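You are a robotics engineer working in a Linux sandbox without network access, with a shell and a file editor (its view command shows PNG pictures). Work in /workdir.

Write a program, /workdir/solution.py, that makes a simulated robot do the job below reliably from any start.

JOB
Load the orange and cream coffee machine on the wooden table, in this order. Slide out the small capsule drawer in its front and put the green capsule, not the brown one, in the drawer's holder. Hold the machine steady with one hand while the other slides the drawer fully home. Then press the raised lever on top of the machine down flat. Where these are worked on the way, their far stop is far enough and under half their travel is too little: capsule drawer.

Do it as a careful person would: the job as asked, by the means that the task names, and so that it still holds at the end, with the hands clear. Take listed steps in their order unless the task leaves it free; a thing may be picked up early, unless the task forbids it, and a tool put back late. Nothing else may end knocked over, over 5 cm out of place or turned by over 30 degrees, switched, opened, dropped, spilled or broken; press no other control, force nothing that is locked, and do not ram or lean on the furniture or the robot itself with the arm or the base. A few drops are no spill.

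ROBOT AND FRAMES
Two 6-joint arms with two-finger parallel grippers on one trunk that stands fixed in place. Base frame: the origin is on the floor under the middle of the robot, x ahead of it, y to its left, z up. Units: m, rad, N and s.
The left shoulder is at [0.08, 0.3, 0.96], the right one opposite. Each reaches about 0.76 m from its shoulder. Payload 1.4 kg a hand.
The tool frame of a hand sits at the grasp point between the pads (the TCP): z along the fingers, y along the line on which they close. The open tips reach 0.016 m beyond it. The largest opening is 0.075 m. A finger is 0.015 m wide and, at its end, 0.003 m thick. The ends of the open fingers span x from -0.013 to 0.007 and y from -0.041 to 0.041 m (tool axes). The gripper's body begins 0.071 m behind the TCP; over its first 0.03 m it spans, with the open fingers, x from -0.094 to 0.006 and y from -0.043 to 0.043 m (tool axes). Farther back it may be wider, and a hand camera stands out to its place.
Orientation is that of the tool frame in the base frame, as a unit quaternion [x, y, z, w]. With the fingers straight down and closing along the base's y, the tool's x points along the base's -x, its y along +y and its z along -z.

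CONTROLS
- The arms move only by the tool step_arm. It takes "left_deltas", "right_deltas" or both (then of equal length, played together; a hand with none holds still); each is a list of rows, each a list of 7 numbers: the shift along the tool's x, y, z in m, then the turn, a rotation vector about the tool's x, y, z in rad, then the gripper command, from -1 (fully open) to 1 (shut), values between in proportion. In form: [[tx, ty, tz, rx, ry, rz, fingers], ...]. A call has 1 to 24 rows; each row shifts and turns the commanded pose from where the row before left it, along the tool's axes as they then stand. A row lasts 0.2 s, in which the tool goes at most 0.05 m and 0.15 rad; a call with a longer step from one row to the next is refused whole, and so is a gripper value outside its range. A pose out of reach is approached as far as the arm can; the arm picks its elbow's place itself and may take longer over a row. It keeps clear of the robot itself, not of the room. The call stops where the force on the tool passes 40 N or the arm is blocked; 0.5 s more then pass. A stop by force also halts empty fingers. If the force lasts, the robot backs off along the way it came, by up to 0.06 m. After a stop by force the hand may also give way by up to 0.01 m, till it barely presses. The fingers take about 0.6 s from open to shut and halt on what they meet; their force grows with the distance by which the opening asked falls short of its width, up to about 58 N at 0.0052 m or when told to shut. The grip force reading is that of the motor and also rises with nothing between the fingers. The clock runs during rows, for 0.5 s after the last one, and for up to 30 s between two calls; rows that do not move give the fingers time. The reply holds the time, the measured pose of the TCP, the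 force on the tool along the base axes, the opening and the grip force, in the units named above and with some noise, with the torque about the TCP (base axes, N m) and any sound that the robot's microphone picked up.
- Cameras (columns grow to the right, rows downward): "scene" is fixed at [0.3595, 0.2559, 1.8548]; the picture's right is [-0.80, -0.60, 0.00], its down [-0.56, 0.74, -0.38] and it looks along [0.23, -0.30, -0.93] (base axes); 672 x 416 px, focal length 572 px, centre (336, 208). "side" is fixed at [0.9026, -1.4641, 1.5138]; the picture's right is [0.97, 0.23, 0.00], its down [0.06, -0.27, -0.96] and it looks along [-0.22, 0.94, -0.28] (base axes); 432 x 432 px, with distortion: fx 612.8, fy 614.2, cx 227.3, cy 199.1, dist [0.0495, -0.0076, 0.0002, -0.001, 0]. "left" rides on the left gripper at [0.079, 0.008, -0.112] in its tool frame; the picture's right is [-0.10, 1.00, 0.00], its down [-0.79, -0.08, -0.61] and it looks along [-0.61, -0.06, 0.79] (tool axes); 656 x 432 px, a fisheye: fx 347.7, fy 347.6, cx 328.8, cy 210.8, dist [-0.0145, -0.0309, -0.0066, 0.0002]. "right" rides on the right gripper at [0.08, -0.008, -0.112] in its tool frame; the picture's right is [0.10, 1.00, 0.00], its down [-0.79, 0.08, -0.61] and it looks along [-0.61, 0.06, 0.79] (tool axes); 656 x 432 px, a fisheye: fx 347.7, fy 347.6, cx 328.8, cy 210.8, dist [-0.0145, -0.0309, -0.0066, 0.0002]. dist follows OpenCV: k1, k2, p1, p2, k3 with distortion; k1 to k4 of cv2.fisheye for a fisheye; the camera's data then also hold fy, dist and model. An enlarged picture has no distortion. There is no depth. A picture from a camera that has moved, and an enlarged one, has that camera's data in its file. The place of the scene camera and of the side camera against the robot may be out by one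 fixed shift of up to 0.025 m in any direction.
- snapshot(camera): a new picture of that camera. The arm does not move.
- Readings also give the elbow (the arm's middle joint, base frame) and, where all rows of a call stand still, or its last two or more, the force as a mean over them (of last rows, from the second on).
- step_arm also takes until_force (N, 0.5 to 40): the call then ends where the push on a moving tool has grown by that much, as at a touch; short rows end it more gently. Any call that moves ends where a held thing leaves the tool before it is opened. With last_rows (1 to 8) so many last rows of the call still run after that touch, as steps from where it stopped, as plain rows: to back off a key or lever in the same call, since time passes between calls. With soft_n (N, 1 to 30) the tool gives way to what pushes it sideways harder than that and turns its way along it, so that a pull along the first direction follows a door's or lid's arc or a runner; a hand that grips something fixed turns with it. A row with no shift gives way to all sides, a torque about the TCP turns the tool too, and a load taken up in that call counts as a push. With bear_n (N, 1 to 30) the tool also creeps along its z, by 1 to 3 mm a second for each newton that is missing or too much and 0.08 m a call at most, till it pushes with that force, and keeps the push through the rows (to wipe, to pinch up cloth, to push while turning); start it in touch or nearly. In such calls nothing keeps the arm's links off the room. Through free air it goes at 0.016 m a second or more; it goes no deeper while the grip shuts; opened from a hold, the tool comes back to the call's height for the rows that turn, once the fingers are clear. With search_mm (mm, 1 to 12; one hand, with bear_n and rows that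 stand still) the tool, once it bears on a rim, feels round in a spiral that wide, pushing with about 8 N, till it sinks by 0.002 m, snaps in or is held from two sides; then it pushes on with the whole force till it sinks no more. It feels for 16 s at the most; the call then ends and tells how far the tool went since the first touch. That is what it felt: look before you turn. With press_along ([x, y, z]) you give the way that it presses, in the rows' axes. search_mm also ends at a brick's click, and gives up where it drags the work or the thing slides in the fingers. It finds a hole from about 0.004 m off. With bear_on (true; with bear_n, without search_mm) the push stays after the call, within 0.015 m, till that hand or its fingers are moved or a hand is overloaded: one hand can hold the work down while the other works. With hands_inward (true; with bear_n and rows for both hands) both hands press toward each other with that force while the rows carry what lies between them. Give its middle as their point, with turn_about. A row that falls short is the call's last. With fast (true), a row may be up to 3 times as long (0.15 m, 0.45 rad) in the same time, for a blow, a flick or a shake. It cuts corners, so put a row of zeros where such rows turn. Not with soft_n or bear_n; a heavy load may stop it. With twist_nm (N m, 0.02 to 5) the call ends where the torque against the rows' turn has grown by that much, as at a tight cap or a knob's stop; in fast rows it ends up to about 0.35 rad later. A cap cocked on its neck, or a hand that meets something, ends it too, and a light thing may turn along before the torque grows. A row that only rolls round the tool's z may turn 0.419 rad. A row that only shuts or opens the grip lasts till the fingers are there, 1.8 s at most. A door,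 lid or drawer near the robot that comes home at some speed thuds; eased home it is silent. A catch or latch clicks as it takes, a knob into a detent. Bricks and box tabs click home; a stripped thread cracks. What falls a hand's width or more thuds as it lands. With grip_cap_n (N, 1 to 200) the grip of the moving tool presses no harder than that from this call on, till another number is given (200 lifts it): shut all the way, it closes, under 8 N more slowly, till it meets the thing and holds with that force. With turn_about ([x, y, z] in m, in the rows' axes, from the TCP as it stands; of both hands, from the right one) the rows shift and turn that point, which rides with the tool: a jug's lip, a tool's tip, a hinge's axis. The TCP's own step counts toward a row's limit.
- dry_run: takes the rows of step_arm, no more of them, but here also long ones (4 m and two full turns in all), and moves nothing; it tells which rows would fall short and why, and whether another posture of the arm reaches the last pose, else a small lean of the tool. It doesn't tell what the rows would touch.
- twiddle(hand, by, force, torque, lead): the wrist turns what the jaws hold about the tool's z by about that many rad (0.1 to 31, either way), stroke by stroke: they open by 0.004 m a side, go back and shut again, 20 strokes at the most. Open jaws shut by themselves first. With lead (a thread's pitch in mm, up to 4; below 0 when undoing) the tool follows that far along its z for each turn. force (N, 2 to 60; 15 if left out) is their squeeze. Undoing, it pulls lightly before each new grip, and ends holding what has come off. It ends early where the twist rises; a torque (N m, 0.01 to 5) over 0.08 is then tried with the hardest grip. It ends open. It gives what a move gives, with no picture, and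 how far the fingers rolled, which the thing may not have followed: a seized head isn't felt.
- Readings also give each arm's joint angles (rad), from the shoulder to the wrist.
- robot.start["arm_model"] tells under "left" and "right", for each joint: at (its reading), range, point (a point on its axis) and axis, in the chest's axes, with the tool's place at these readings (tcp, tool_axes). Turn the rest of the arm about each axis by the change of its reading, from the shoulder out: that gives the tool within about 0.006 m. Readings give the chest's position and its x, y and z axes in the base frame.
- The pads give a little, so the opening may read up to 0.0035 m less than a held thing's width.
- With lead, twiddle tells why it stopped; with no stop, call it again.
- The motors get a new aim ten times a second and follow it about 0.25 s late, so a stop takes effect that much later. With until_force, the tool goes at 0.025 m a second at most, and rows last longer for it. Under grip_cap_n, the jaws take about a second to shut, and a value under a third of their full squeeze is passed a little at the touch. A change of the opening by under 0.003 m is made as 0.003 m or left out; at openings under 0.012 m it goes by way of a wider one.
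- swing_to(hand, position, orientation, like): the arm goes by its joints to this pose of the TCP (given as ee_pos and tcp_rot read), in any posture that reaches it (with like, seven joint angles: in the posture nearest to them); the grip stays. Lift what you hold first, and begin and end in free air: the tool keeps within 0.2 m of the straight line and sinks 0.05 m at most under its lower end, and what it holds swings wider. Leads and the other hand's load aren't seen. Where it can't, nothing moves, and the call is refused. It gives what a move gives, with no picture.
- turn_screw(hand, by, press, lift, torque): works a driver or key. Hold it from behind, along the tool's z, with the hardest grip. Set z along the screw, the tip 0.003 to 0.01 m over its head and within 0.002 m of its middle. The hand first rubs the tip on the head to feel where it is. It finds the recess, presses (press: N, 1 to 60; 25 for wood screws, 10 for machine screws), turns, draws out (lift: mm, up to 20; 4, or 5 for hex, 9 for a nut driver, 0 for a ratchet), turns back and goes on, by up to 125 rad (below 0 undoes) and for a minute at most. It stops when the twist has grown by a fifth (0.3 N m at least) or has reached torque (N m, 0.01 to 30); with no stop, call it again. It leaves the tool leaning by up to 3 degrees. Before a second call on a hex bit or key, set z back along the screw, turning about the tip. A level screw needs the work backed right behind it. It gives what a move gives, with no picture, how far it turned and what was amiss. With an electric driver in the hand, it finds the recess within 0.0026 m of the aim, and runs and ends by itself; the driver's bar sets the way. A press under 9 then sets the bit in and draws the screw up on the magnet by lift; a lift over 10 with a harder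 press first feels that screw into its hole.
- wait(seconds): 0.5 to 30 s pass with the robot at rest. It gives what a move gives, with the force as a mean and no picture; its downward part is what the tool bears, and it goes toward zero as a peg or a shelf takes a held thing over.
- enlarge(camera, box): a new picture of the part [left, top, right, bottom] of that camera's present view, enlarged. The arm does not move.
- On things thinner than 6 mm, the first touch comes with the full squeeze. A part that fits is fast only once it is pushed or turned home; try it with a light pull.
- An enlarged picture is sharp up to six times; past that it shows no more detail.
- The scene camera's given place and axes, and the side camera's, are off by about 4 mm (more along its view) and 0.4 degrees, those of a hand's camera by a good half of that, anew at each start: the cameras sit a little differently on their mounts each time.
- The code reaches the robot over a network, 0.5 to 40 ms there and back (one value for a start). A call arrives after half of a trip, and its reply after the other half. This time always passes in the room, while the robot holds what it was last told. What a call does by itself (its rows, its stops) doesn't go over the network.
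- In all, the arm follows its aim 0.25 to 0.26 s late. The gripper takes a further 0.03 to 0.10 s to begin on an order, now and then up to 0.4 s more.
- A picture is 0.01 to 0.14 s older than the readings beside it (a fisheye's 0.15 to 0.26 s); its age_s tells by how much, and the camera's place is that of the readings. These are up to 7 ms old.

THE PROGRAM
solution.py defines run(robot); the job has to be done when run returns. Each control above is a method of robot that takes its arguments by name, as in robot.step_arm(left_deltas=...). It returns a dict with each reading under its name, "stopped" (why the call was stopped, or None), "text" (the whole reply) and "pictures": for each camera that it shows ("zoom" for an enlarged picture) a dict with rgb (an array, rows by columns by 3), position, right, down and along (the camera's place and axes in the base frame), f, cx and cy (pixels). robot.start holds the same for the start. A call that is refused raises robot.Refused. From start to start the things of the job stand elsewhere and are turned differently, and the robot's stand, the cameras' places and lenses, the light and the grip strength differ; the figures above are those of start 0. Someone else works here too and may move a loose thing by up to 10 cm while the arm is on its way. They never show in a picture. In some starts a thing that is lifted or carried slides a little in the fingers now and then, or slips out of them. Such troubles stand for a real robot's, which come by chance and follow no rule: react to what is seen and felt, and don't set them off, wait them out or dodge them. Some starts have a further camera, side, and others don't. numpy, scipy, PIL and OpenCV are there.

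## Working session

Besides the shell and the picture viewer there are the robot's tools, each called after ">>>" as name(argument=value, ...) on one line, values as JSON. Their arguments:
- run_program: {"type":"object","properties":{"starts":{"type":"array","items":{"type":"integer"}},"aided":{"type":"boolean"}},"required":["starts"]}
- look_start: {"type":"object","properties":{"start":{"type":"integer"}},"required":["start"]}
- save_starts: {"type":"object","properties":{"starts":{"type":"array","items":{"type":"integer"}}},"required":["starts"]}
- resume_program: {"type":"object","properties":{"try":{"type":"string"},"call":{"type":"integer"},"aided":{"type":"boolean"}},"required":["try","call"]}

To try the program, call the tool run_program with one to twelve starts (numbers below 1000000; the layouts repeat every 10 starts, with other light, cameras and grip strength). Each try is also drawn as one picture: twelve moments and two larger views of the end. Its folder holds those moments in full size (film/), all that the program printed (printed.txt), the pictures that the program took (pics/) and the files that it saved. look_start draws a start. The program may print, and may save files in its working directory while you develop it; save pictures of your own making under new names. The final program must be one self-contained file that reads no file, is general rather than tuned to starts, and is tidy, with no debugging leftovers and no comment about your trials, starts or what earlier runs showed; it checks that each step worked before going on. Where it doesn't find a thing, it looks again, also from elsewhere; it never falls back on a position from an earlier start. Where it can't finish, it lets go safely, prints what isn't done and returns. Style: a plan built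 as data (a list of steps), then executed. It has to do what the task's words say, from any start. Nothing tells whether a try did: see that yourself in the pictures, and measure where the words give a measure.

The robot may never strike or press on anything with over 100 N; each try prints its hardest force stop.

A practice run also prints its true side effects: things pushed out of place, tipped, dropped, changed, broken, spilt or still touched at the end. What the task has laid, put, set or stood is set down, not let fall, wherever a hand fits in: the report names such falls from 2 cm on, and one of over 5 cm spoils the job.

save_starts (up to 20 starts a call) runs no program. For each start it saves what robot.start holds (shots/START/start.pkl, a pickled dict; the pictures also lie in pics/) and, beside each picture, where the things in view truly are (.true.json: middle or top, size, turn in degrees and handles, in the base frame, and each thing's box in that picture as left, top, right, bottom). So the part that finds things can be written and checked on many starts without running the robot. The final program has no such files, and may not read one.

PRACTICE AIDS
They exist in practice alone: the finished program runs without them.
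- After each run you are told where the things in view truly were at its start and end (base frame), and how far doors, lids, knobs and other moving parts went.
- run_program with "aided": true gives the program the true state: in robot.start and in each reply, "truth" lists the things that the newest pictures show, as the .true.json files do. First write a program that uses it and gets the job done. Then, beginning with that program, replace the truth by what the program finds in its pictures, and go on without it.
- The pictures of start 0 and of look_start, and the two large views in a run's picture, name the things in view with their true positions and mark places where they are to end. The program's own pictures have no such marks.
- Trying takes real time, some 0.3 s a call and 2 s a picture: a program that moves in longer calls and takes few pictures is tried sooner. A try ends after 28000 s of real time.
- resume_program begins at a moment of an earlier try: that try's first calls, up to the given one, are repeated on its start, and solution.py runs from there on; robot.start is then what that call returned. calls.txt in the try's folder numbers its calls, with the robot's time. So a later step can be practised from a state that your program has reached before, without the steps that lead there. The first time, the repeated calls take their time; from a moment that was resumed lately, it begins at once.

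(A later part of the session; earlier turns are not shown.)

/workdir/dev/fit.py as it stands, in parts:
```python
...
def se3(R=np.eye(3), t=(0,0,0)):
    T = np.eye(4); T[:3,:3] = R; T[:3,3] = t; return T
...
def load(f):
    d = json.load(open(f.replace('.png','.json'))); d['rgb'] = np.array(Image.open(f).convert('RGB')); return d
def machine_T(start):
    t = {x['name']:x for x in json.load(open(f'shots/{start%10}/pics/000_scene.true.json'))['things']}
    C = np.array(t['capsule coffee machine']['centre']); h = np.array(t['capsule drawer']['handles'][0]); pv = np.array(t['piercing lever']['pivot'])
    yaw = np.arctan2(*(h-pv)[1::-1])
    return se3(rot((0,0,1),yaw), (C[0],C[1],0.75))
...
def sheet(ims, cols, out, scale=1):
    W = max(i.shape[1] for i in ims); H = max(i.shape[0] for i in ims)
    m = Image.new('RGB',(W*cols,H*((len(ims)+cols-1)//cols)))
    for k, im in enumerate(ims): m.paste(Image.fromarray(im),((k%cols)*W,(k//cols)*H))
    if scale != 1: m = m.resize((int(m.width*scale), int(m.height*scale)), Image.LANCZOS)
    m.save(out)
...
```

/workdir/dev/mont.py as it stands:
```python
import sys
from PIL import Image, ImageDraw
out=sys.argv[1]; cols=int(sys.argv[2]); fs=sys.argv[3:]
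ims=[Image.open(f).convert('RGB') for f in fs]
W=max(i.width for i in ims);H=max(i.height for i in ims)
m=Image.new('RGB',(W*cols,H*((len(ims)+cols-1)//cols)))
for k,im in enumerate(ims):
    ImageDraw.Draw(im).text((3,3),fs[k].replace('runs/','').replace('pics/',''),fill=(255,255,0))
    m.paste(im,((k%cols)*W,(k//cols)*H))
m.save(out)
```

```bash
cd /workdir; cat dev/fit.py; cat dev/G.json; nproc; free -g
```

```text
import sys; sys.path.insert(0,'dev')
import json, itertools, glob, re, pickle
import numpy as np, cv2
from kin import *
from PIL import Image
np.set_printoptions(precision=4, suppress=True, linewidth=200)
G0 = dict(base_f=.1525, base_b=-.14, base_w=.065, base_h=.022, base_r=.008,
  col_f=.03, col_b=-.05, col_w=.055, col_r=.008, col_z=.022,
  head_f=.127, head_b=-.05, head_w=.065, head_z=.150, head_r=.004, floor_z=.165, wall_in=.048,
  cap_f=.127, cap_b=-.05, cap_w=.065, cap_z=.215, cap_top=.243, cap_r=.008,
  pl_b=.134, pl_f=.142, pl_w=.046, pl_lo=.166, pl_hi=.192, pl_r=.002,
  tab_f=.174, tab_w=.022, tab_lo=.174, tab_hi=.184, tab_r=.003,
  tray_w=.042, tray_lo=.169, tray_hi=.174, ring_u=.091, ring_r=.025, ring_hi=.190,
  but_u=.092, but_v=.039, but_r=.011, but_z=.247, hinge_r=.008, hinge_w=.022,
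  knob_a=.13, knob_b=.16, knob_w=.024, knob_lo=-.01, knob_hi=.01, knob_r=.006)
def box(name, mat, lo, hi, r=0.0, T=np.eye(4)):
    lo, hi = np.array(lo, float), np.array(hi, float)
    V = np.array(list(itertools.product(*zip(lo + r, hi - r))))
    return dict(name=name, mat=mat, V=V @ T[:3,:3].T + T[:3,3], r=r, lo=lo, hi=hi, T=T)
def cyl(name, mat, lo, hi, axis=2, T=np.eye(4)):
    lo, hi = np.array(lo, float), np.array(hi, float)
    a = np.linspace(0, 2*np.pi, 24, endpoint=False)
    V = np.vstack([np.insert(np.c_[np.cos(a), np.sin(a)], axis, e, axis=1) for e in (-1, 1)]) * (hi-lo)/2 + (hi+lo)/2
    return dict(name=name, mat=mat, V=V @ T[:3,:3].T + T[:3,3], r=0.0, lo=lo, hi=hi, T=T)
def se3(R=np.eye(3), t=(0,0,0)):
    T = np.eye(4); T[:3,:3] = R; T[:3,3] = t; return T
class O: 
    def __init__(s, d): s.__dict__.update(d)
def parts(G, s=0.0, th=np.radians(54.4)):
    g = O(G); D = se3(t=(s,0,0)); L = se3(rot((0,1,0), -th), (-.0274,0,.252))
    P = [box('base','dark',(g.base_b,-g.base_w,0),(g.base_f,g.base_w,g.base_h),g.base_r),
     box('column','orange',(g.col_b,-g.col_w,g.col_z),(g.col_f,g.col_w,g.head_z+.01),g.col_r),
     box('floor','orange',(g.head_b,-g.head_w,g.head_z),(g.head_f,g.head_w,g.floor_z),g.head_r),
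     box('wall','orange',(g.head_b,g.wall_in,g.floor_z),(g.head_f,g.head_w,g.cap_z),g.head_r),
     box('wall','orange',(g.head_b,-g.head_w,g.floor_z),(g.head_f,-g.wall_in,g.cap_z),g.head_r),
     box('void','skip',(g.head_b+.005,-g.wall_in-.002,g.floor_z),(g.head_f-.012,g.wall_in+.002,g.cap_z)),
     box('tank','skip',(-.155,-.06,.022),(-.055,.06,.235)),
     box('spout','skip',(.07,-.012,.13),(.1,.012,.15)),
     box('cap','cream',(g.cap_b,-g.cap_w,g.cap_z),(g.cap_f,g.cap_w,g.cap_top),g.cap_r),
     box('plate','dark',(g.pl_b,-g.pl_w,g.pl_lo),(g.pl_f,g.pl_w,g.pl_hi),g.pl_r,D),
     box('tab','steel',(g.pl_f,-g.tab_w,g.tab_lo),(g.tab_f,g.tab_w,g.tab_hi),g.tab_r,D),
     box('tray','dark',(.045,-g.tray_w,g.tray_lo),(g.pl_b,g.tray_w,g.tray_hi),0.001,D),
     cyl('ring','dark',(g.ring_u-g.ring_r,-g.ring_r,g.tray_hi),(g.ring_u+g.ring_r,g.ring_r,g.ring_hi),2,D),
     cyl('hinge','dark',(-g.hinge_r,-g.hinge_w,-g.hinge_r),(g.hinge_r,g.hinge_w,g.hinge_r),1,L),
     box('bar','skip',(0,-.017,-.005),(g.knob_a,.017,.005),0.002,L),
     box('knob','dark',(g.knob_a,-g.knob_w,g.knob_lo),(g.knob_b,g.knob_w,g.knob_hi),g.knob_r,L)]
    for sg in (-1,1):
        P.append(cyl('button','dark',(g.but_u-g.but_r,sg*g.but_v-g.but_r,g.cap_top),(g.but_u+g.but_r,sg*g.but_v+g.but_r,g.but_z)))
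    return P
class View:
    def __init__(self, pic):
        self.rgb = pic['rgb']; self.f = pic['f']; self.c = np.array([pic['cx'], pic['cy']]) - 0.5
        R = Rot.from_matrix(np.array([pic['right'], pic['down'], pic['along']]).T).as_matrix()
        self.T = se3(R, pic['position'])
        I = cv2.GaussianBlur(self.rgb.astype(np.float32), (0,0), 0.8)
        l = np.log(I + 25)
        self.maps = np.stack([np.log(I.max(2)+25), 1.5*(l[...,0]-l[...,1]), 1.5*(l[...,2]-l[...,0]) + 0.5*l[...,1]])
        self.free = np.ones(self.rgb.shape[:2], bool)
    def px(self, X, T):
        c = (X - T[:3,3]) @ T[:3,:3]
        return self.c + self.f * c[...,:2] / np.maximum(c[...,2:], 1e-3)
    def rays(self, p, T):
        return np.c_[(p - self.c)/self.f, np.ones(len(p))] @ T[:3,:3].T
def outline(view, T, P, gap=7.0, side=3.0):
    hulls = []; S = []
    for k, p in enumerate(P):
        q = view.px(p['V'], T)
        h = cv2.convexHull(q.astype(np.float32), returnPoints=False)[:,0]
        i, j = h, np.roll(h, -1)
        N = np.cross(p['V'][i]-T[:3,3], p['V'][j]-T[:3,3]); N /= np.linalg.norm(N,axis=1)[:,None]
        N *= -np.sign(N @ (p['V'].mean(0)-T[:3,3]))[:,None]
        hulls.append(N)
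        if p['mat'] == 'skip': continue
        ln = np.linalg.norm(q[j]-q[i],axis=1); cum = np.r_[0,np.cumsum(ln)]
        s = np.arange(gap/2, min(cum[-1], 6000), gap); e = np.searchsorted(cum, s)-1; t = (s-cum[e])/ln[e]
        S.append(np.c_[np.full(len(s),k), i[e], j[e], t, N[e]])
    S = np.vstack(S)
    X = points(P, S); pix = view.px(X, T)
    n = (S[:,4:] @ T[:3,:3])[:,:2]; n /= np.linalg.norm(n,axis=1)[:,None]
    def hit(px):
        d = view.rays(px, T); best = np.full(len(d), np.inf); who = np.full(len(d), -1)
        for k, (p, N) in enumerate(zip(P, hulls)):
            o = (T[:3,3]-p['T'][:3,3]) @ p['T'][:3,:3]; dl = d @ p['T'][:3,:3] + 1e-12
            a, b = (p['lo']-o)/dl, (p['hi']-o)/dl
            t0, t1 = np.minimum(a,b).max(1), np.maximum(a,b).min(1)
            m = (t0<t1) & (t0>0) & (t0<best) & ((d@N.T).max(1)*t0 < p['r']+1e-5)
            best[m] = t0[m]; who[m] = k
        return who
    mats = np.array([p['mat'] for p in P]+['none'])
    k = S[:,0].astype(int); fg = mats[k]; bg = mats[hit(pix+side*n)]
    ok = (hit(pix-side*n)==k) & (bg!=fg) & (bg!='skip')
    ch = np.full(len(S), -1); sg = np.zeros(len(S))
    for c, s, m in ((2,1,(fg=='cream')&(bg=='none')), (0,-1,fg=='dark'), (0,1,bg=='dark'), (1,1,fg=='orange'), (1,-1,bg=='orange')):
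        ch[m] = c; sg[m] = s
    H, W = view.free.shape
    ok &= (ch>=0) & (pix>4).all(1) & (pix<[W-5,H-5]).all(1)
    return S[ok], X[ok], pix[ok], n[ok], ch[ok], sg[ok]
def points(P, S):
    off = np.cumsum([0]+[len(p['V']) for p in P]); V = np.vstack([p['V'] for p in P]); r = np.array([p['r'] for p in P])
    k = S[:,0].astype(int); t = S[:,3:4]
    return V[off[k]+S[:,1].astype(int)]*(1-t) + V[off[k]+S[:,2].astype(int)]*t + r[k,None]*S[:,4:]
def load(f):
    d = json.load(open(f.replace('.png','.json'))); d['rgb'] = np.array(Image.open(f).convert('RGB')); return d
def machine_T(start):
    t = {x['name']:x for x in json.load(open(f'shots/{start%10}/pics/000_scene.true.json'))['things']}
    C = np.array(t['capsule coffee machine']['centre']); h = np.array(t['capsule drawer']['handles'][0]); pv = np.array(t['piercing lever']['pivot'])
    yaw = np.arctan2(*(h-pv)[1::-1])
    return se3(rot((0,0,1),yaw), (C[0],C[1],0.75))
def draw(view, pix, n=None, w=None, found=None):
    im = view.rgb.copy()
    im[~view.free] = (im[~view.free]*0.6+[0,0,90]).astype(np.uint8)
    for i, p in enumerate(pix):
        cv2.circle(im, tuple(int(x) for x in p*16), 20, (0,255,0) if w is None or w[i]>0.3 else (0,120,255), -1, cv2.LINE_AA, 4)
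    return im
def sheet(ims, cols, out, scale=1):
    W = max(i.shape[1] for i in ims); H = max(i.shape[0] for i in ims)
    m = Image.new('RGB',(W*cols,H*((len(ims)+cols-1)//cols)))
    for k, im in enumerate(ims): m.paste(Image.fromarray(im),((k%cols)*W,(k//cols)*H))
    if scale != 1: m = m.resize((int(m.width*scale), int(m.height*scale)), Image.LANCZOS)
    m.save(out)
def sample(view, ch, p):
    from scipy.ndimage import map_coordinates
    c = np.broadcast_to(ch.reshape((-1,)+(1,)*(p.ndim-2)), p.shape[:-1])
    return map_coordinates(view.maps, [c, p[...,1], p[...,0]], order=1, mode='nearest')
def coarse(view, T, P, reach=100, step=4):
    S, X, pix, n, ch, sg = outline(view, T, P, 10)
    sm = np.stack([cv2.GaussianBlur(m,(0,0),2.5) for m in view.maps]); H, W = view.free.shape
    g = np.arange(-reach, reach+1, step); D = np.stack(np.meshgrid(g,g),-1).reshape(-1,2)
    def at(p):
        p = np.rint(p).astype(int)[:,None]+D; x = np.clip(p[...,0],0,W-1); y = np.clip(p[...,1],0,H-1)
        return sm[ch[:,None],y,x], view.free[y,x]
    a, fa = at(pix-6*n); b, fb = at(pix+6*n)
    sc = (np.clip(sg[:,None]*(a-b),-.5,.5)*(fa&fb)).sum(0)
    d = D[sc.argmax()]
    m = pix.mean(0); r0, r1 = view.rays(np.array([m, m+d]), np.eye(4))
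    return T @ se3(Rot.align_vectors([r0],[r1])[0].as_matrix())
def edges(view, pix, n, ch, sg, reach):
    o = np.arange(-reach-2, reach+2.1, 1.0)
    p = pix[:,None] + o[None,:,None]*n[:,None]
    v = sample(view, ch, p) * sg[:,None]
    g = (v[:,:-2]-v[:,2:]); o = o[1:-1]
    k = (g*np.exp(-0.5*(o/reach)**2))[:,1:-1].argmax(1)+1; i = np.arange(len(k))
    a, b, c = g[i,k-1], g[i,k], g[i,k+1]
    d = o[k] + np.clip(0.5*(a-c)/np.minimum(a-2*b+c,-1e-6), -1, 1)
    e = pix + d[:,None]*n; H, W = view.free.shape
    fr = view.free[np.clip(e[:,1].astype(int),0,H-1), np.clip(e[:,0].astype(int),0,W-1)]
    return d, np.clip((b-0.08)/0.15, 0, 1)*fr*(b>=a)*(b>=c)
def bump(T, x):
    return se3(Rot.from_rotvec(x[3:6]).as_matrix() @ T[:3,:3], T[:3,3]+x[:3])
def refine(view, T, P, sig=(0.02,0.1), sched=(20,14,10,7,5,4,3)):
    T0 = T
    for reach in sched:
        S, X, pix, n, ch, sg = outline(view, T, P)
        d, w0 = edges(view, pix, n, ch, sg, reach)
        J = np.stack([((view.px(X, bump(T, e*1e-5))-pix)*n).sum(1)/1e-5 for e in np.eye(6)], 1)
        x0 = np.r_[T[:3,3]-T0[:3,3], Rot.from_matrix(T[:3,:3]@T0[:3,:3].T).as_rotvec()]
        L = np.repeat(1/np.array(sig)**2, 3)*4; x = np.zeros(6)
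        for _ in range(8):
            w = w0/(1+((d-J@x)/(reach/4))**2)**2
            x = np.linalg.solve(J.T@(J*w[:,None])+np.diag(L), J.T@(w*d)-L*x0)
        T = bump(T, x)
    return T, pix+n*(J@x)[:,None], w
def hand_hulls(w):
    out = [np.array(list(itertools.product((-.094,.014),(-.055,.055),(-.10,-.060))))]
    for s in (-1,1):
        out.append(np.array([(.004,0,.016),(-.010,0,.016),(.004,.004,.016),(.006,0,-.062),(.006,.040,-.062),(.006,.040,-.075),(-.094,0,-.065),(-.094,.02,-.065),(.006,.026,-.035)])*[1,s,1]+[0,s*w/2,0])
    return out
CAM = {'left': se3(Rot.from_matrix(np.array([[-.10,1,0],[-.79,-.08,-.61],[-.61,-.06,.79]]).T).as_matrix(),(.079,.008,-.112)),
       'right': se3(Rot.from_matrix(np.array([[.10,1,0],[-.79,.08,-.61],[-.61,.06,.79]]).T).as_matrix(),(.080,-.008,-.112))}
def mask_hand(view, side, w):
    m = np.zeros(view.free.shape, np.uint8)
    for V in hand_hulls(w):
        cv2.fillConvexPoly(m, cv2.convexHull(view.px(V, CAM[side]).astype(np.int32)), 1)
    k = int(view.f*0.02)*2+1
    view.free = cv2.dilate(m, cv2.getStructuringElement(cv2.MORPH_ELLIPSE,(k,k))) == 0
{"base_f": 0.15184718330330602, "base_b": -0.15194528881379835, "base_w": 0.06397106936890624, "base_h": 0.02148237125972346, "base_r": 0.006, "col_f": 0.030589070186283897, "col_b": -0.05040243281183072, "col_w": 0.061274402811179914, "col_r": 0.006186352312226752, "col_z": 0.02189017879914513, "head_f": 0.1278043823387907, "head_b": -0.05004329994581374, "head_w": 0.06271297932721104, "head_z": 0.15044316259850618, "head_r": 0.004, "floor_z": 0.167, "wall_in": 0.045, "cap_f": 0.12757106014279546, "cap_b": -0.045211180188880394, "cap_w": 0.06197217850904762, "cap_z": 0.2134726196326539, "cap_top": 0.2433405413074233, "cap_r": 0.008, "pl_b": 0.12956912241611956, "pl_f": 0.13756352285197582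, "pl_w": 0.04400161805074149, "pl_lo": 0.16642936580153403, "pl_hi": 0.1899980619921787, "pl_r": 0.002, "tab_f": 0.17103671988909513, "tab_w": 0.02221805028320894, "tab_lo": 0.1732429125240192, "tab_hi": 0.18306584014041954, "tab_r": 0.003, "tray_w": 0.041760961445763786, "tray_lo": 0.16698158687418638, "tray_hi": 0.1712993384237568, "ring_u": 0.091, "ring_r": 0.026451681514577, "ring_hi": 0.18700675882139894, "but_u": 0.0925, "but_v": 0.039, "but_r": 0.01068271029891131, "but_z": 0.247, "hinge_r": 0.007629486825008839, "hinge_w": 0.02166537788576252, "knob_a": 0.15018596612131477, "knob_b": 0.18062868240982852, "knob_w": 0.020350607664195084, "knob_lo": -0.004659521535898904, "knob_hi": 0.010997136803062392, "knob_r": 0.006}2
               total        used        free      shared  buff/cache   available
Mem:               3           0           3           0           0           3
Swap:              0           0           0
```

```bash
cd /workdir; cat dev/exp.py; cat dev/an.py; cat shots/0/pics/*scene*.true.json | head -c 5000; ls shots/0 shots/0/pics
```

```text
import pickle
def look(robot, a, box=(128,0,528,400)):
    r = robot.enlarge(camera=a.side, box=list(box))
    PICS.append((a.side, a.p.copy(), a.R.copy(), a.q.copy(), a.w, r['pictures']['zoom']))
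def run(robot):
    T = truth(robot.start); rng = np.random.default_rng(1)
    h = np.array(T['capsule drawer']['handles'][0]); u = np.array(T['capsule drawer']['axis']); u/=np.linalg.norm(u)
    hd = np.arctan2(-u[1], -u[0]); Z = np.array([0,0,1.]); v = np.cross(Z, u)
    C = np.array(T['capsule coffee machine']['centre']); C[2] = 0
    for side, s in (('left', 1), ('right', -1)):
        a = Arm(robot, side)
        a.move(a.cp + 0.08*Z, tool(0, 0.6))
        for du, dv, dz, dh, t in ((.12,0,.10,-.3,40),(.08,0,.03,-.1,55),(.08,-.08,.05,-.6,45),(.05,-.15,.1,-.9,45),(.06,0,.2,-.2,65),(.12,0,0,-.3,75),(.14,0,-.06,-.4,45),(.14,-.1,-.06,-.4,35)):
            a.move(h + du*u + s*dv*v + dz*Z, tool(hd*0.5+s*dh, np.radians(t)), hold=1, tag='look'); look(robot, a)
        p0 = h + 0.1*u + 0.03*Z; R0 = tool(hd*0.5-s*0.3, 0.8)
        a.move(p0, R0)
        for i in range(24):
            sc = 0.012 if i % 2 else 0.004
            a.move(p0 + rng.normal(size=3)*sc, R0 @ Rot.from_rotvec(rng.normal(size=3)*sc*3).as_matrix(), step=0.01, hold=i%3==0, tag='rand')
        a.move(np.array([0.33, 0.3*s, 0.97]), tool(0, 0.6))
    pickle.dump((LOG, PICS, robot.start['arm_model']), open('log.pkl', 'wb'))
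from fit import *
G=json.load(open('dev/G.json')); P=parts(G)
np.set_printoptions(precision=1)
for st in (6,13,29):
    LOG,PICS,am=pickle.load(open(f'runs/007_start{st}/log.pkl','rb')); M=machine_T(st)
    for side in ('left','right'):
        k=Kin(am[side],np.array([0,0,.96])); A=[];B=[];info=[]
        for sd,p,R,q,w,pic in PICS:
            if sd!=side: continue
            v=View(pic); mask_hand(v,side,w); T0=np.linalg.inv(M)@v.T
            T=coarse(v,T0,P,100); T,pix,wt=refine(v,T,P)
            X=np.linalg.inv(se3(R,p))@v.T
            Tt=M@T@np.linalg.inv(X)
            e=np.r_[Tt[:3,3]-p,Rot.from_matrix(Tt[:3,:3]@R.T).as_rotvec()]
            pc,Rc,Pp,Ax=k.fk(q); J=np.vstack([np.cross(Ax,pc-Pp).T,Ax.T]); W=np.array([1,1,1,.2,.2,.2])
            A.append(J*W[:,None]);B.append(e*W); info.append((wt.sum(),len(wt),np.linalg.norm(pc-p)))
        A=np.array(A);B=np.array(B); dq=np.linalg.lstsq(A.reshape(-1,6),B.reshape(-1),rcond=None)[0]
        print(st,side,'dq deg',np.degrees(dq))
        if st==6 or (st==13 and side=='left'):
          for a,b,i in zip(A,B,info): print('   err mm',b[:3]*1e3,'deg',np.degrees(b[3:]*5),' resid',(b-a@dq)[:3]*1e3,np.degrees((b-a@dq)[3:]*5),'w %d/%d fk %.1f'%(i[0],i[1],i[2]*1e3))
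        else: print('   rms resid',np.sqrt(((B-A@dq)**2).mean(0))*1e3)
        E=[];D=[];qp=None
        for tag,sd,cp,cR,p,R,q,f,tq,w in LOG:
            if sd!=side: continue
            pc,Rc,Pp,Ax=k.fk(q); J=np.vstack([np.cross(Ax,pc-Pp).T,Ax.T])
            e=np.linalg.solve(J,np.r_[cp-p,Rot.from_matrix(cR@R.T).as_rotvec()])
            if qp is not None and tag=='rand': E.append(e); D.append(q-qp)
            qp=q
        E=np.array(E)*1e3;D=np.array(D)*1e3
        print('   lag mrad + ',np.array([E[D[:,j]>3,j].mean() for j in range(6)]),'sd',np.array([E[D[:,j]>3,j].std() for j in range(6)]),' - ',np.array([E[D[:,j]<-3,j].mean() for j in range(6)]),'sd',np.array([E[D[:,j]<-3,j].std() for j in range(6)]))
{"time_s": 0.0, "things": [{"name": "capsule drawer", "centre": [0.576, 0.042, 0.924], "handles": [[0.533, 0.051, 0.929]], "moves": "slides", "axis": [-0.98, 0.22, 0.0], "now": 0.0, "shut_open": [0.0, 0.072], "box": [300, 231, 350, 277]}, {"name": "coffee capsule", "centre": [0.506, -0.181, 0.764], "size": [0.039, 0.039, 0.029], "yaw": -28.0, "tilt": 0, "foot_top_z": [0.75, 0.779], "box": [406, 195, 426, 215]}, {"name": "capsule holder", "top": [0.599, 0.037, 0.924], "size": [0.043, 0.043], "yaw": -103.0}, {"name": "capsule coffee machine", "centre": [0.687, 0.017, 0.871], "size": [0.13, 0.305, 0.243], "yaw": -103.0, "tilt": 0, "foot_top_z": [0.75, 0.993], "box": [214, 140, 358, 306]}, {"name": "piercing lever", "centre": [0.66, 0.023, 1.079], "handles": [[0.631, 0.029, 1.12]], "moves": "turns", "axis": [0.22, 0.98, 0.0], "pivot": [0.714, 0.01, 1.002], "now": 54.3, "shut_open": [0.0, 55.0], "box": [248, 156, 307, 183]}, {"name": "crumb of crust", "centre": [0.428, 0.244, 0.753], "size": [0.015, 0.01, 0.006], "yaw": -46.0, "tilt": 9, "foot_top_z": [0.748, 0.757]}, {"name":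 "crumb of crust", "centre": [0.405, 0.228, 0.751], "size": [0.011, 0.008, 0.004], "yaw": 22.0, "tilt": 14, "foot_top_z": [0.748, 0.755]}, {"name": "crumb of crust", "centre": [0.45, 0.224, 0.752], "size": [0.013, 0.009, 0.005], "yaw": -113.0, "tilt": 14, "foot_top_z": [0.748, 0.756]}, {"name": "crumb of crust", "centre": [0.475, 0.24, 0.752], "size": [0.011, 0.008, 0.004], "yaw": 180.0, "tilt": 9, "foot_top_z": [0.749, 0.755]}, {"name": "coffee capsule", "centre": [0.5, -0.24, 0.764], "size": [0.039, 0.039, 0.029], "yaw": -180.0, "tilt": 0, "foot_top_z": [0.75, 0.779], "box": [425, 175, 444, 195]}, {"name": "napkin", "centre": [0.477, 0.387, 0.751], "corners": [[0.605, 0.259, 0.752], [0.62, 0.525, 0.751], [0.36, 0.532, 0.753], [0.345, 0.266, 0.751]], "top_z": 0.754, "own_corners": [[0.62, 0.525, 0.751], [0.36, 0.532, 0.753], [0.345, 0.266, 0.751], [0.605, 0.259, 0.752]], "lies_open": 1.0, "box": [188, 354, 309, 416]}, {"name": "short coffee button", "centre": [0.606, 0.075, 0.995], "handles": [[0.606, 0.075, 0.997]], "moves": "slides", "axis": [0.0, 0.0, -1.0], "now": -0.0, "shut_open": [0.0, 0.002], "box": [282, 229, 296, 243]}, {"name": "mandarin", "centre": [0.708, 0.27, 0.779], "size": [0.058, 0.058, 0.048], "yaw": 180.0, "tilt": 15, "foot_top_z": [0.748, 0.81], "box": [174, 307, 205, 338]}, {"name": "fruit bowl", "centre": [0.75, 0.27, 0.779], "size": [0.23, 0.23, 0.057], "yaw": -180.0, "tilt": 0, "foot_top_z": [0.75, 0.807], "box": [107, 247, 233, 371]}, {"name": "long coffee button", "centre": [0.588, -0.001, 0.995], "handles": [[0.588, -0.001, 0.997]], "moves": "slides", "axis": [0.0, 0.0, -1.0], "now": -0.0, "shut_open": [0.0, 0.002], "box": [320, 200, 334, 213]}, {"name": "mandarin", "centre": [0.763, 0.242, 0.778], "size": [0.058, 0.058, 0.048], "yaw": 180.0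, "tilt": 15, "foot_top_z": [0.745, 0.812], "box": [164, 278, 194, 308]}]}shots/0:
pics
start.pkl

shots/0/pics:
000_left.json
000_left.png
000_left.true.json
000_right.json
000_right.png
000_right.true.json
000_scene.json
000_scene.png
000_scene.true.json
000_side.json
000_side.png
000_side.true.json
```

```bash
cd /workdir; mkdir -p view; python3 dev/mont.py view/sc_a.png 2 shots/{0,1,2,3,4,5}/pics/000_scene.png; python3 dev/mont.py view/sc_b.png 2 shots/{6,7,8,9,13,14}/pics/000_scene.png; ls view | head -50; ls runs/*/pics | head -80
```

```text
a.png
sc_a.png
sc_b.png
scenes0.png
scenes12.png
scenes18.png
scenes6.png
z.png
runs/002_start0/pics:
000_left.json
000_left.png
000_right.json
000_right.png
000_scene.json
000_scene.png
000_side.json
000_side.png
001_zoom.json
001_zoom.png
002_zoom.json
002_zoom.png
003_zoom.json
003_zoom.png
004_zoom.json
004_zoom.png
005_zoom.json
005_zoom.png
006_zoom.json
006_zoom.png
007_zoom.json
007_zoom.png
008_zoom.json
008_zoom.png
009_zoom.json
009_zoom.png
010_zoom.json
010_zoom.png

runs/003_start1/pics:
000_left.json
000_left.png
000_right.json
000_right.png
000_scene.json
000_scene.png
000_side.json
000_side.png
007_right.json
007_right.png
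034_right.json
034_right.png
035_zoom.json
035_zoom.png
036_zoom.json
036_zoom.png
038_right.json
038_right.png
041_right.json
041_right.png
042_zoom.json
042_zoom.png
043_zoom.json
043_zoom.png

runs/004_start1/pics:
000_left.json
000_left.png
000_right.json
000_right.png
000_scene.json
000_scene.png
000_side.json
000_side.png
003_right.json
003_right.png
006_right.json
006_right.png
007_zoom.json
007_zoom.png
009_right.json
009_right.png
010_zoom.json
010_zoom.png
021_right.json
021_right.png
025_right.json
025_right.png
026_zoom.json
```

View /workdir/view/sc_a.png

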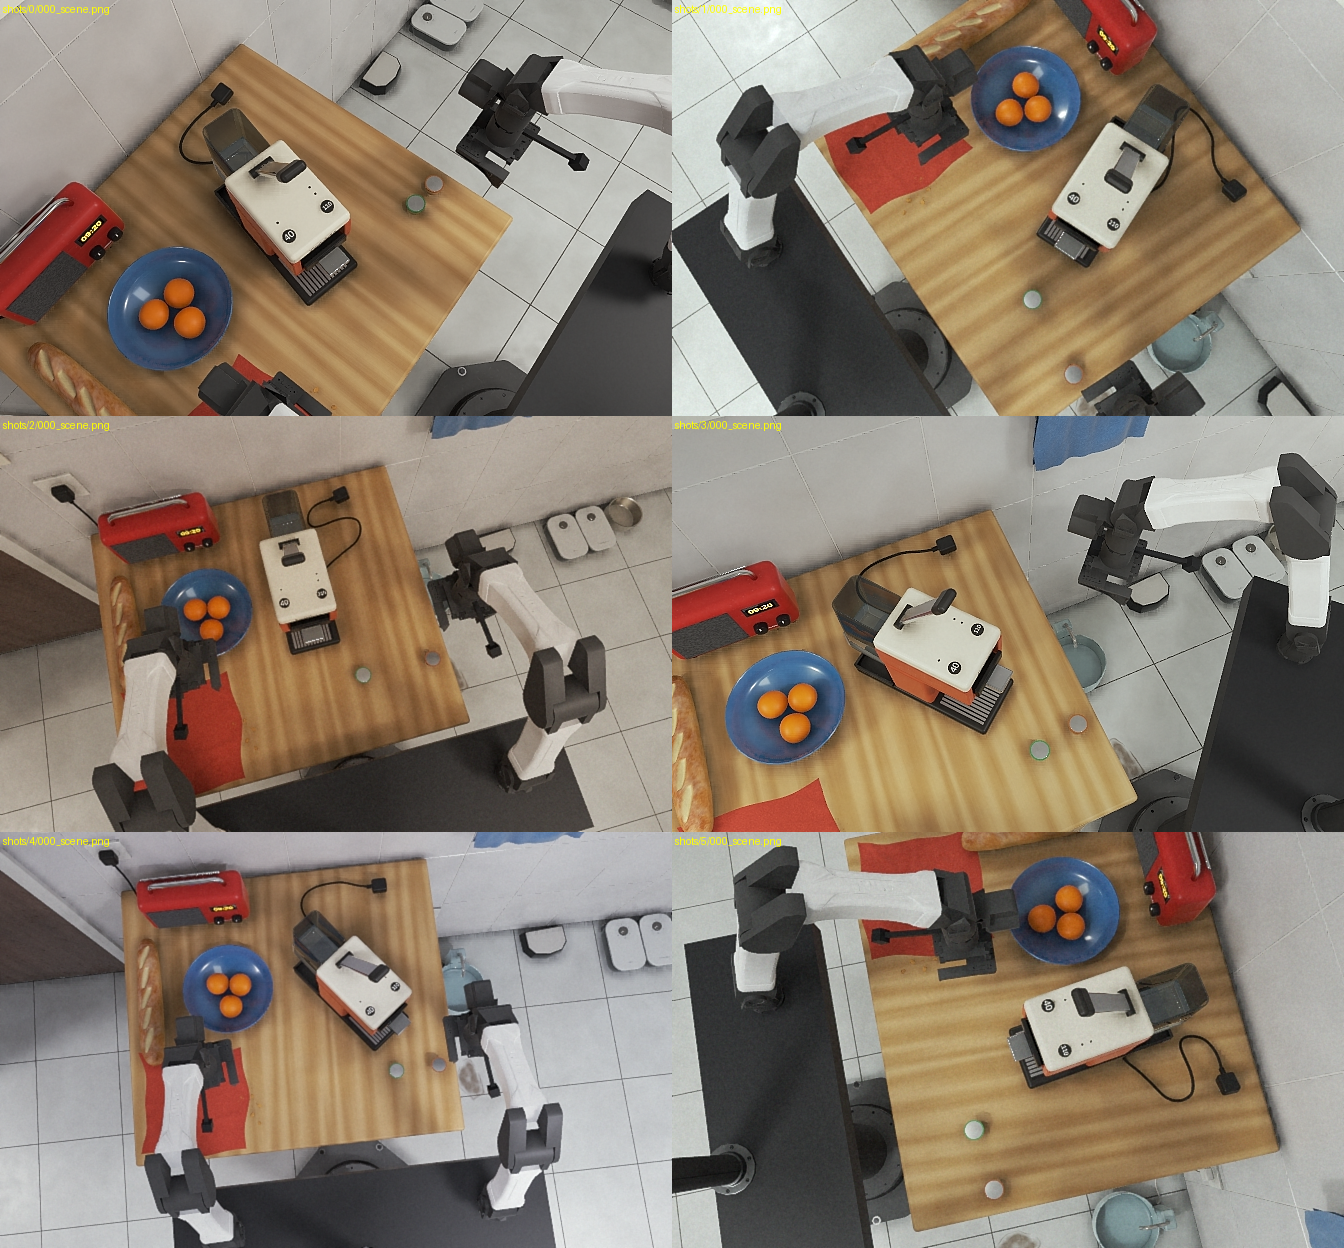

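View /workdir/view/sc_b.png

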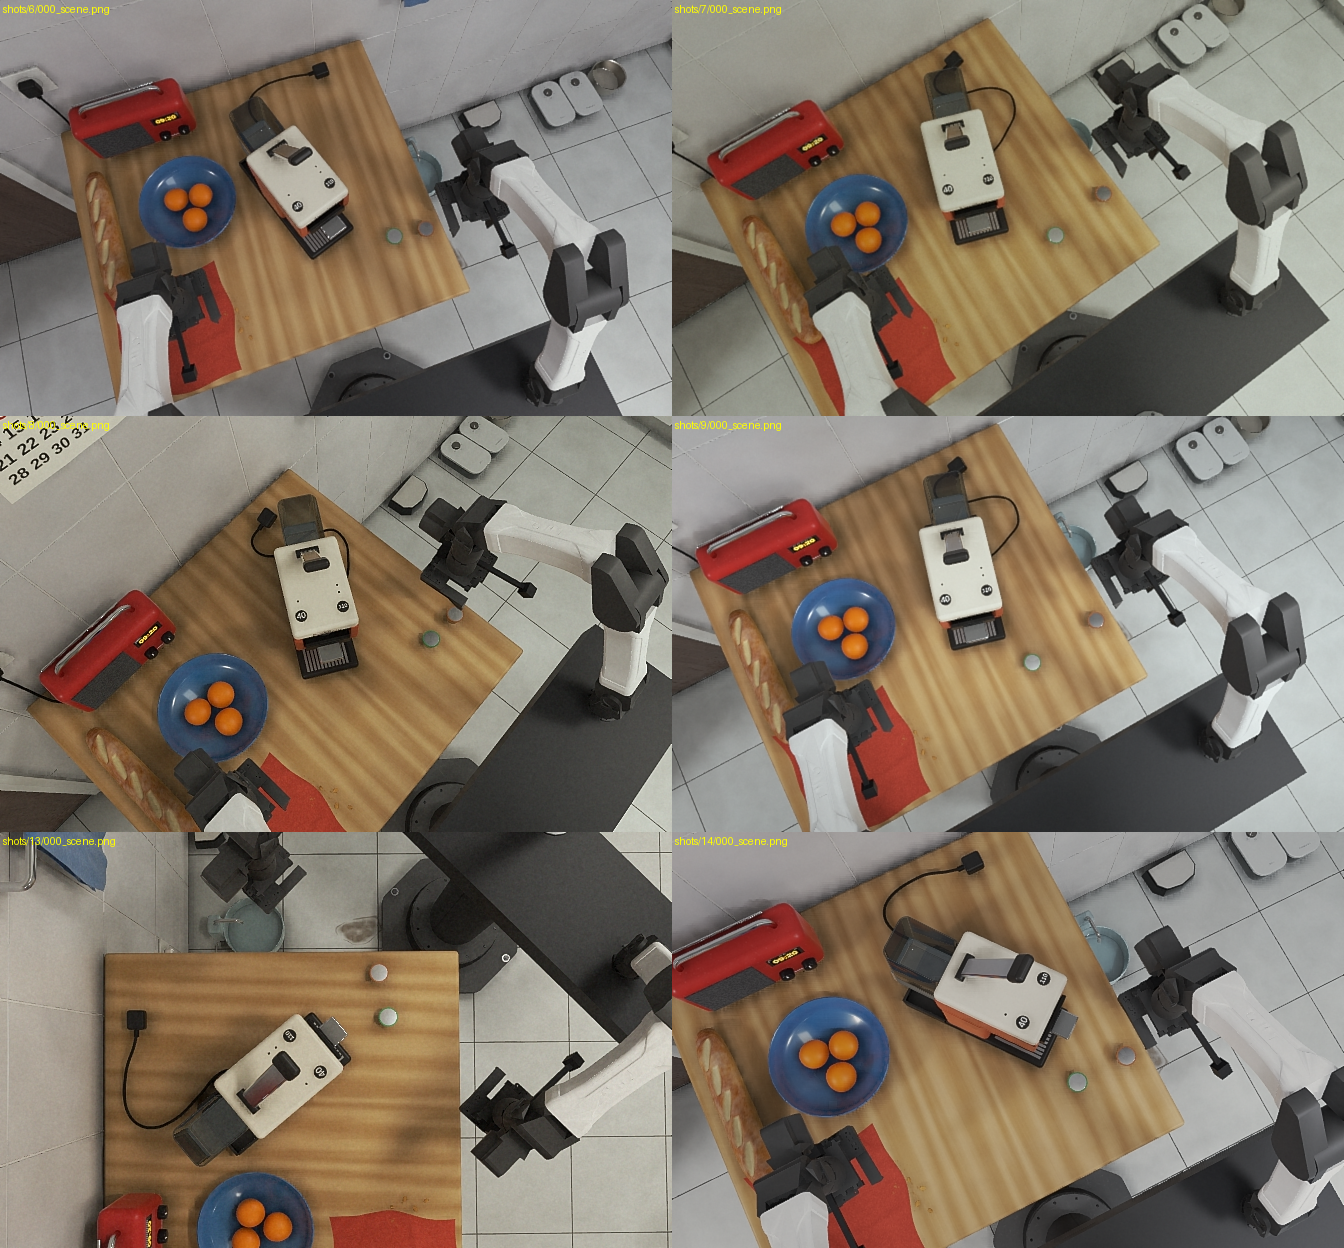

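```bash
cd /workdir; python3 - <<'E'
import sys; sys.path.insert(0,'dev')
from fit import *
LOG,PICS,am=pickle.load(open('runs/007_start6/log.pkl','rb'))
ims=[p[-1]['rgb'] for p in PICS]
sheet([ims[i] for i in (0,1,2,4,8,9,14,15)],4,'view/a.png',0.6)
E
ls runs/005_start6/pics/*zoom.png runs/006_start2/pics/*zoom.png runs/002_start0/pics/*zoom.png
```

```text
runs/002_start0/pics/001_zoom.png
runs/002_start0/pics/002_zoom.png
runs/002_start0/pics/003_zoom.png
runs/002_start0/pics/004_zoom.png
runs/002_start0/pics/005_zoom.png
runs/002_start0/pics/006_zoom.png
runs/002_start0/pics/007_zoom.png
runs/002_start0/pics/008_zoom.png
runs/002_start0/pics/009_zoom.png
runs/002_start0/pics/010_zoom.png
runs/005_start6/pics/003_zoom.png
runs/005_start6/pics/006_zoom.png
runs/005_start6/pics/008_zoom.png
runs/005_start6/pics/014_zoom.png
runs/005_start6/pics/015_zoom.png
runs/005_start6/pics/016_zoom.png
runs/005_start6/pics/020_zoom.png
runs/005_start6/pics/022_zoom.png
runs/005_start6/pics/023_zoom.png
runs/005_start6/pics/026_zoom.png
runs/005_start6/pics/027_zoom.png
runs/005_start6/pics/029_zoom.png
runs/005_start6/pics/034_zoom.png
runs/005_start6/pics/036_zoom.png
runs/005_start6/pics/037_zoom.png
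runs/005_start6/pics/042_zoom.png
runs/005_start6/pics/043_zoom.png
runs/005_start6/pics/047_zoom.png
runs/005_start6/pics/050_zoom.png
runs/005_start6/pics/051_zoom.png
runs/005_start6/pics/052_zoom.png
runs/005_start6/pics/056_zoom.png
runs/005_start6/pics/058_zoom.png
runs/005_start6/pics/060_zoom.png
runs/005_start6/pics/061_zoom.png
runs/005_start6/pics/065_zoom.png
runs/005_start6/pics/083_zoom.png
runs/005_start6/pics/085_zoom.png
runs/005_start6/pics/087_zoom.png
runs/005_start6/pics/088_zoom.png
runs/005_start6/pics/096_zoom.png
runs/005_start6/pics/105_zoom.png
runs/005_start6/pics/109_zoom.png
runs/005_start6/pics/110_zoom.png
runs/005_start6/pics/114_zoom.png
runs/005_start6/pics/115_zoom.png
runs/006_start2/pics/001_zoom.png
runs/006_start2/pics/002_zoom.png
runs/006_start2/pics/005_zoom.png
runs/006_start2/pics/008_zoom.png
runs/006_start2/pics/010_zoom.png
runs/006_start2/pics/012_zoom.png
runs/006_start2/pics/015_zoom.png
runs/006_start2/pics/017_zoom.png
runs/006_start2/pics/021_zoom.png
runs/006_start2/pics/023_zoom.png
runs/006_start2/pics/025_zoom.png
runs/006_start2/pics/026_zoom.png
runs/006_start2/pics/028_zoom.png
runs/006_start2/pics/031_zoom.png
runs/006_start2/pics/032_zoom.png
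runs/006_start2/pics/033_zoom.png
runs/006_start2/pics/034_zoom.png
runs/006_start2/pics/035_zoom.png
runs/006_start2/pics/036_zoom.png
runs/006_start2/pics/037_zoom.png
runs/006_start2/pics/038_zoom.png
runs/006_start2/pics/039_zoom.png
```

View /workdir/view/a.png

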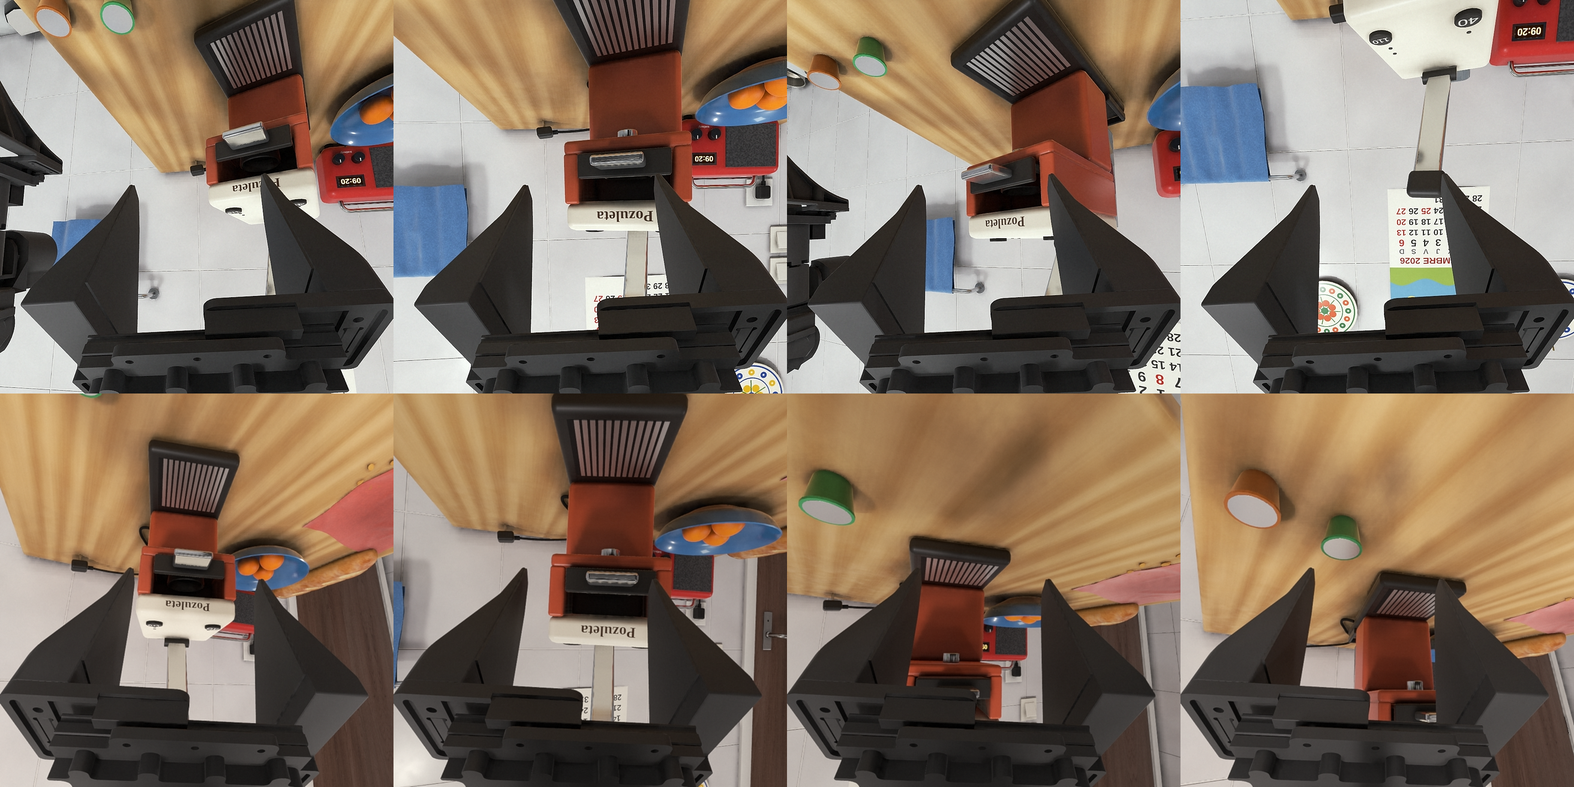

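```bash
cd /workdir; python3 - <<'E'
import sys; sys.path.insert(0,'dev')
from fit import *
for st in range(20):
    S=pickle.load(open(f'shots/{st}/start.pkl','rb'))
    p=S['pictures']['scene']; l=S['pictures']['left']
    M=machine_T(st); th=json.load(open(f'shots/{st}/pics/000_scene.true.json'))['things']
    caps=[(np.linalg.inv(M)@np.r_[t['centre'],1])[:2].round(3).tolist() for t in th if t['name']=='coffee capsule']
    T=se3(Rot.from_quat(S['left_tcp_rot']).as_matrix(),S['left_ee_pos'])
    print(st,p['rgb'].shape[:2],round(p['f']),p.get('model'),l['rgb'].shape[:2],round(l['f']),l.get('model'),(np.linalg.inv(T)@np.r_[l['position'],1])[:3].round(3),S['chest position'],caps if st<10 else '')
print({k:v for k,v in l.items() if k!='rgb'})
print(S['arm_model']['left'])
E
ls runs/006_start2 runs/006_start2/film; grep -n -i "dry" runs/*/printed.txt | head -5
```

```text
0 (416, 672) 572 None (432, 656) 348 fisheye [ 0.08   0.008 -0.113] [-0.0001, 0.0001, 0.96] [[0.133, 0.233], [0.126, 0.292]]
1 (416, 672) 540 None (432, 656) 348 fisheye [ 0.079  0.007 -0.113] [-0.0001, 0.0001, 0.9601] [[0.267, 0.005], [0.342, 0.153]]
2 (416, 672) 443 None (432, 656) 348 fisheye [ 0.08   0.008 -0.113] [0.0001, 0.0002, 0.9599] [[0.247, 0.095], [0.252, 0.27]]
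3 (416, 672) 572 None (432, 656) 348 fisheye [ 0.079  0.008 -0.113] [0.0001, 0.0001, 0.9599] [[0.262, -0.045], [0.306, 0.035]]
4 (416, 672) 572 None (432, 656) 348 fisheye [ 0.079  0.008 -0.113] [0.0002, -0.0001, 0.96] [[0.224, -0.061], [0.289, 0.026]]
5 (416, 672) 572 None (432, 656) 348 fisheye [ 0.079  0.008 -0.112] [0.0001, 0.0002, 0.96] [[0.281, 0.102], [0.281, 0.221]]
6 (416, 672) 471 None (432, 656) 348 fisheye [ 0.08   0.008 -0.113] [0.0002, -0.0002, 0.9599] [[0.227, 0.124], [0.26, 0.194]]
7 (416, 672) 481 None (432, 656) 348 fisheye [ 0.079  0.008 -0.113] [-0.0002, 0.0, 0.96] [[0.191, 0.163], [0.125, 0.299]]
8 (416, 672) 519 None (432, 656) 348 fisheye [ 0.079  0.007 -0.113] [-0.0001, 0.0002, 0.96] [[0.133, 0.235], [0.09, 0.305]]
9 (416, 672) 484 None (432, 656) 348 fisheye [ 0.08   0.008 -0.112] [-0.0, -0.0001, 0.9602] [[0.221, 0.108], [0.16, 0.274]]
10 (416, 672) 532 None (432, 656) 348 fisheye [ 0.08   0.008 -0.113] [0.0001, 0.0, 0.9599] 
11 (416, 672) 558 None (432, 656) 348 fisheye [ 0.079  0.008 -0.113] [-0.0, -0.0, 0.9601] 
12 (416, 672) 572 None (432, 656) 348 fisheye [ 0.079  0.008 -0.113] [0.0002, -0.0001, 0.9599] 
13 (416, 672) 572 None (432, 656) 348 fisheye [ 0.08   0.008 -0.113] [0.0001, 0.0001, 0.9601] 
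14 (416, 672) 572 None (432, 656) 348 fisheye [ 0.079  0.008 -0.113] [0.0001, 0.0001, 0.96] 
15 (416, 672) 572 None (432, 656) 348 fisheye [ 0.08   0.008 -0.113] [0.0001, 0.0001, 0.96] 
16 (416, 672) 572 None (432, 656) 348 fisheye [ 0.079  0.008 -0.113] [-0.0, 0.0, 0.96] 
17 (416, 672) 497 None (432, 656) 348 fisheye [ 0.079  0.008 -0.112] [0.0001, -0.0001, 0.9601] 
18 (416, 672) 572 None (432, 656) 348 fisheye [ 0.079  0.008 -0.113] [0.0, 0.0, 0.9599] 
19 (416, 672) 572 None (432, 656) 348 fisheye [ 0.079  0.008 -0.112] [-0.0, 0.0, 0.9598] 
{'position': array([0.3178, 0.3085, 0.9976]), 'right': array([0.1012, 0.9948, 0.0058]), 'down': array([ 0.7858, -0.0835,  0.6129]), 'along': array([ 0.6102, -0.0575, -0.7901]), 'f': 347.7, 'cx': 328.8, 'cy': 210.8, 'fy': 347.6, 'dist': array([-0.0145, -0.0309, -0.0066,  0.0002]), 'model': 'fisheye', 'age_s': 0.179}
{'at': [-0.00017, 0.466, 0.0, 1.62734, 1.04615, 1.57638, -0.00419], 'range': [[-2.58309, 3.01942], [-1.53589, 2.05949], [0.0, 0.0], [0.03491, 3.05433], [-1.53589, 1.53589], [0.03491, 3.10669], [-2.05949, 2.05949]], 'point': [[0.06, 0.3, -0.0409], [0.08, 0.3, 0.0], [0.08, 0.3, 0.0], [0.1986, 0.3, 0.2359], [0.4409, 0.3, 0.1656], [0.4805, 0.3001, 0.0917], [0.4411, 0.3002, 0.0563]], 'axis': [[0.0, 0.0, -1.0], [-0.0001, 1.0, 0.0], [0.0, 0.0, 0.0], [-0.0001, 1.0, 0.0], [-0.0001, 1.0, 0.0], [1.0, 0.0001, 0.0021], [-0.0021, -0.0056, 1.0]], 'slides': [False, False, False, False, False, False, False], 'tcp': [0.3974, 0.3012, -0.0748], 'tool_axes': [[-1.0, 0.0041, -0.0021], [0.0041, 1.0, 0.0056], [0.0021, 0.0056, -1.0]]}
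runs/006_start2:
calls.txt
film
film.png
pics
printed.txt
solution.py

runs/006_start2/film:
00_0s.png
01_0s.png
02_6s.png
03_6s.png
04_11s.png
05_11s.png
06_17s.png
07_17s.png
08_24s.png
09_24s.png
10_24s.png
11_24s.png
```

```bash
cd /workdir; python3 dev/mont.py view/a.png 4 $(ls runs/006_start2/pics/*zoom.png | tail -12); python3 -c "
from PIL import Image
im=Image.open('/workdir/view/a.png'); print(im.size); im.resize((1600,int(im.height*1600/im.width))).save('/workdir/view/a.png')"
```

```text
(2688, 1968)
```

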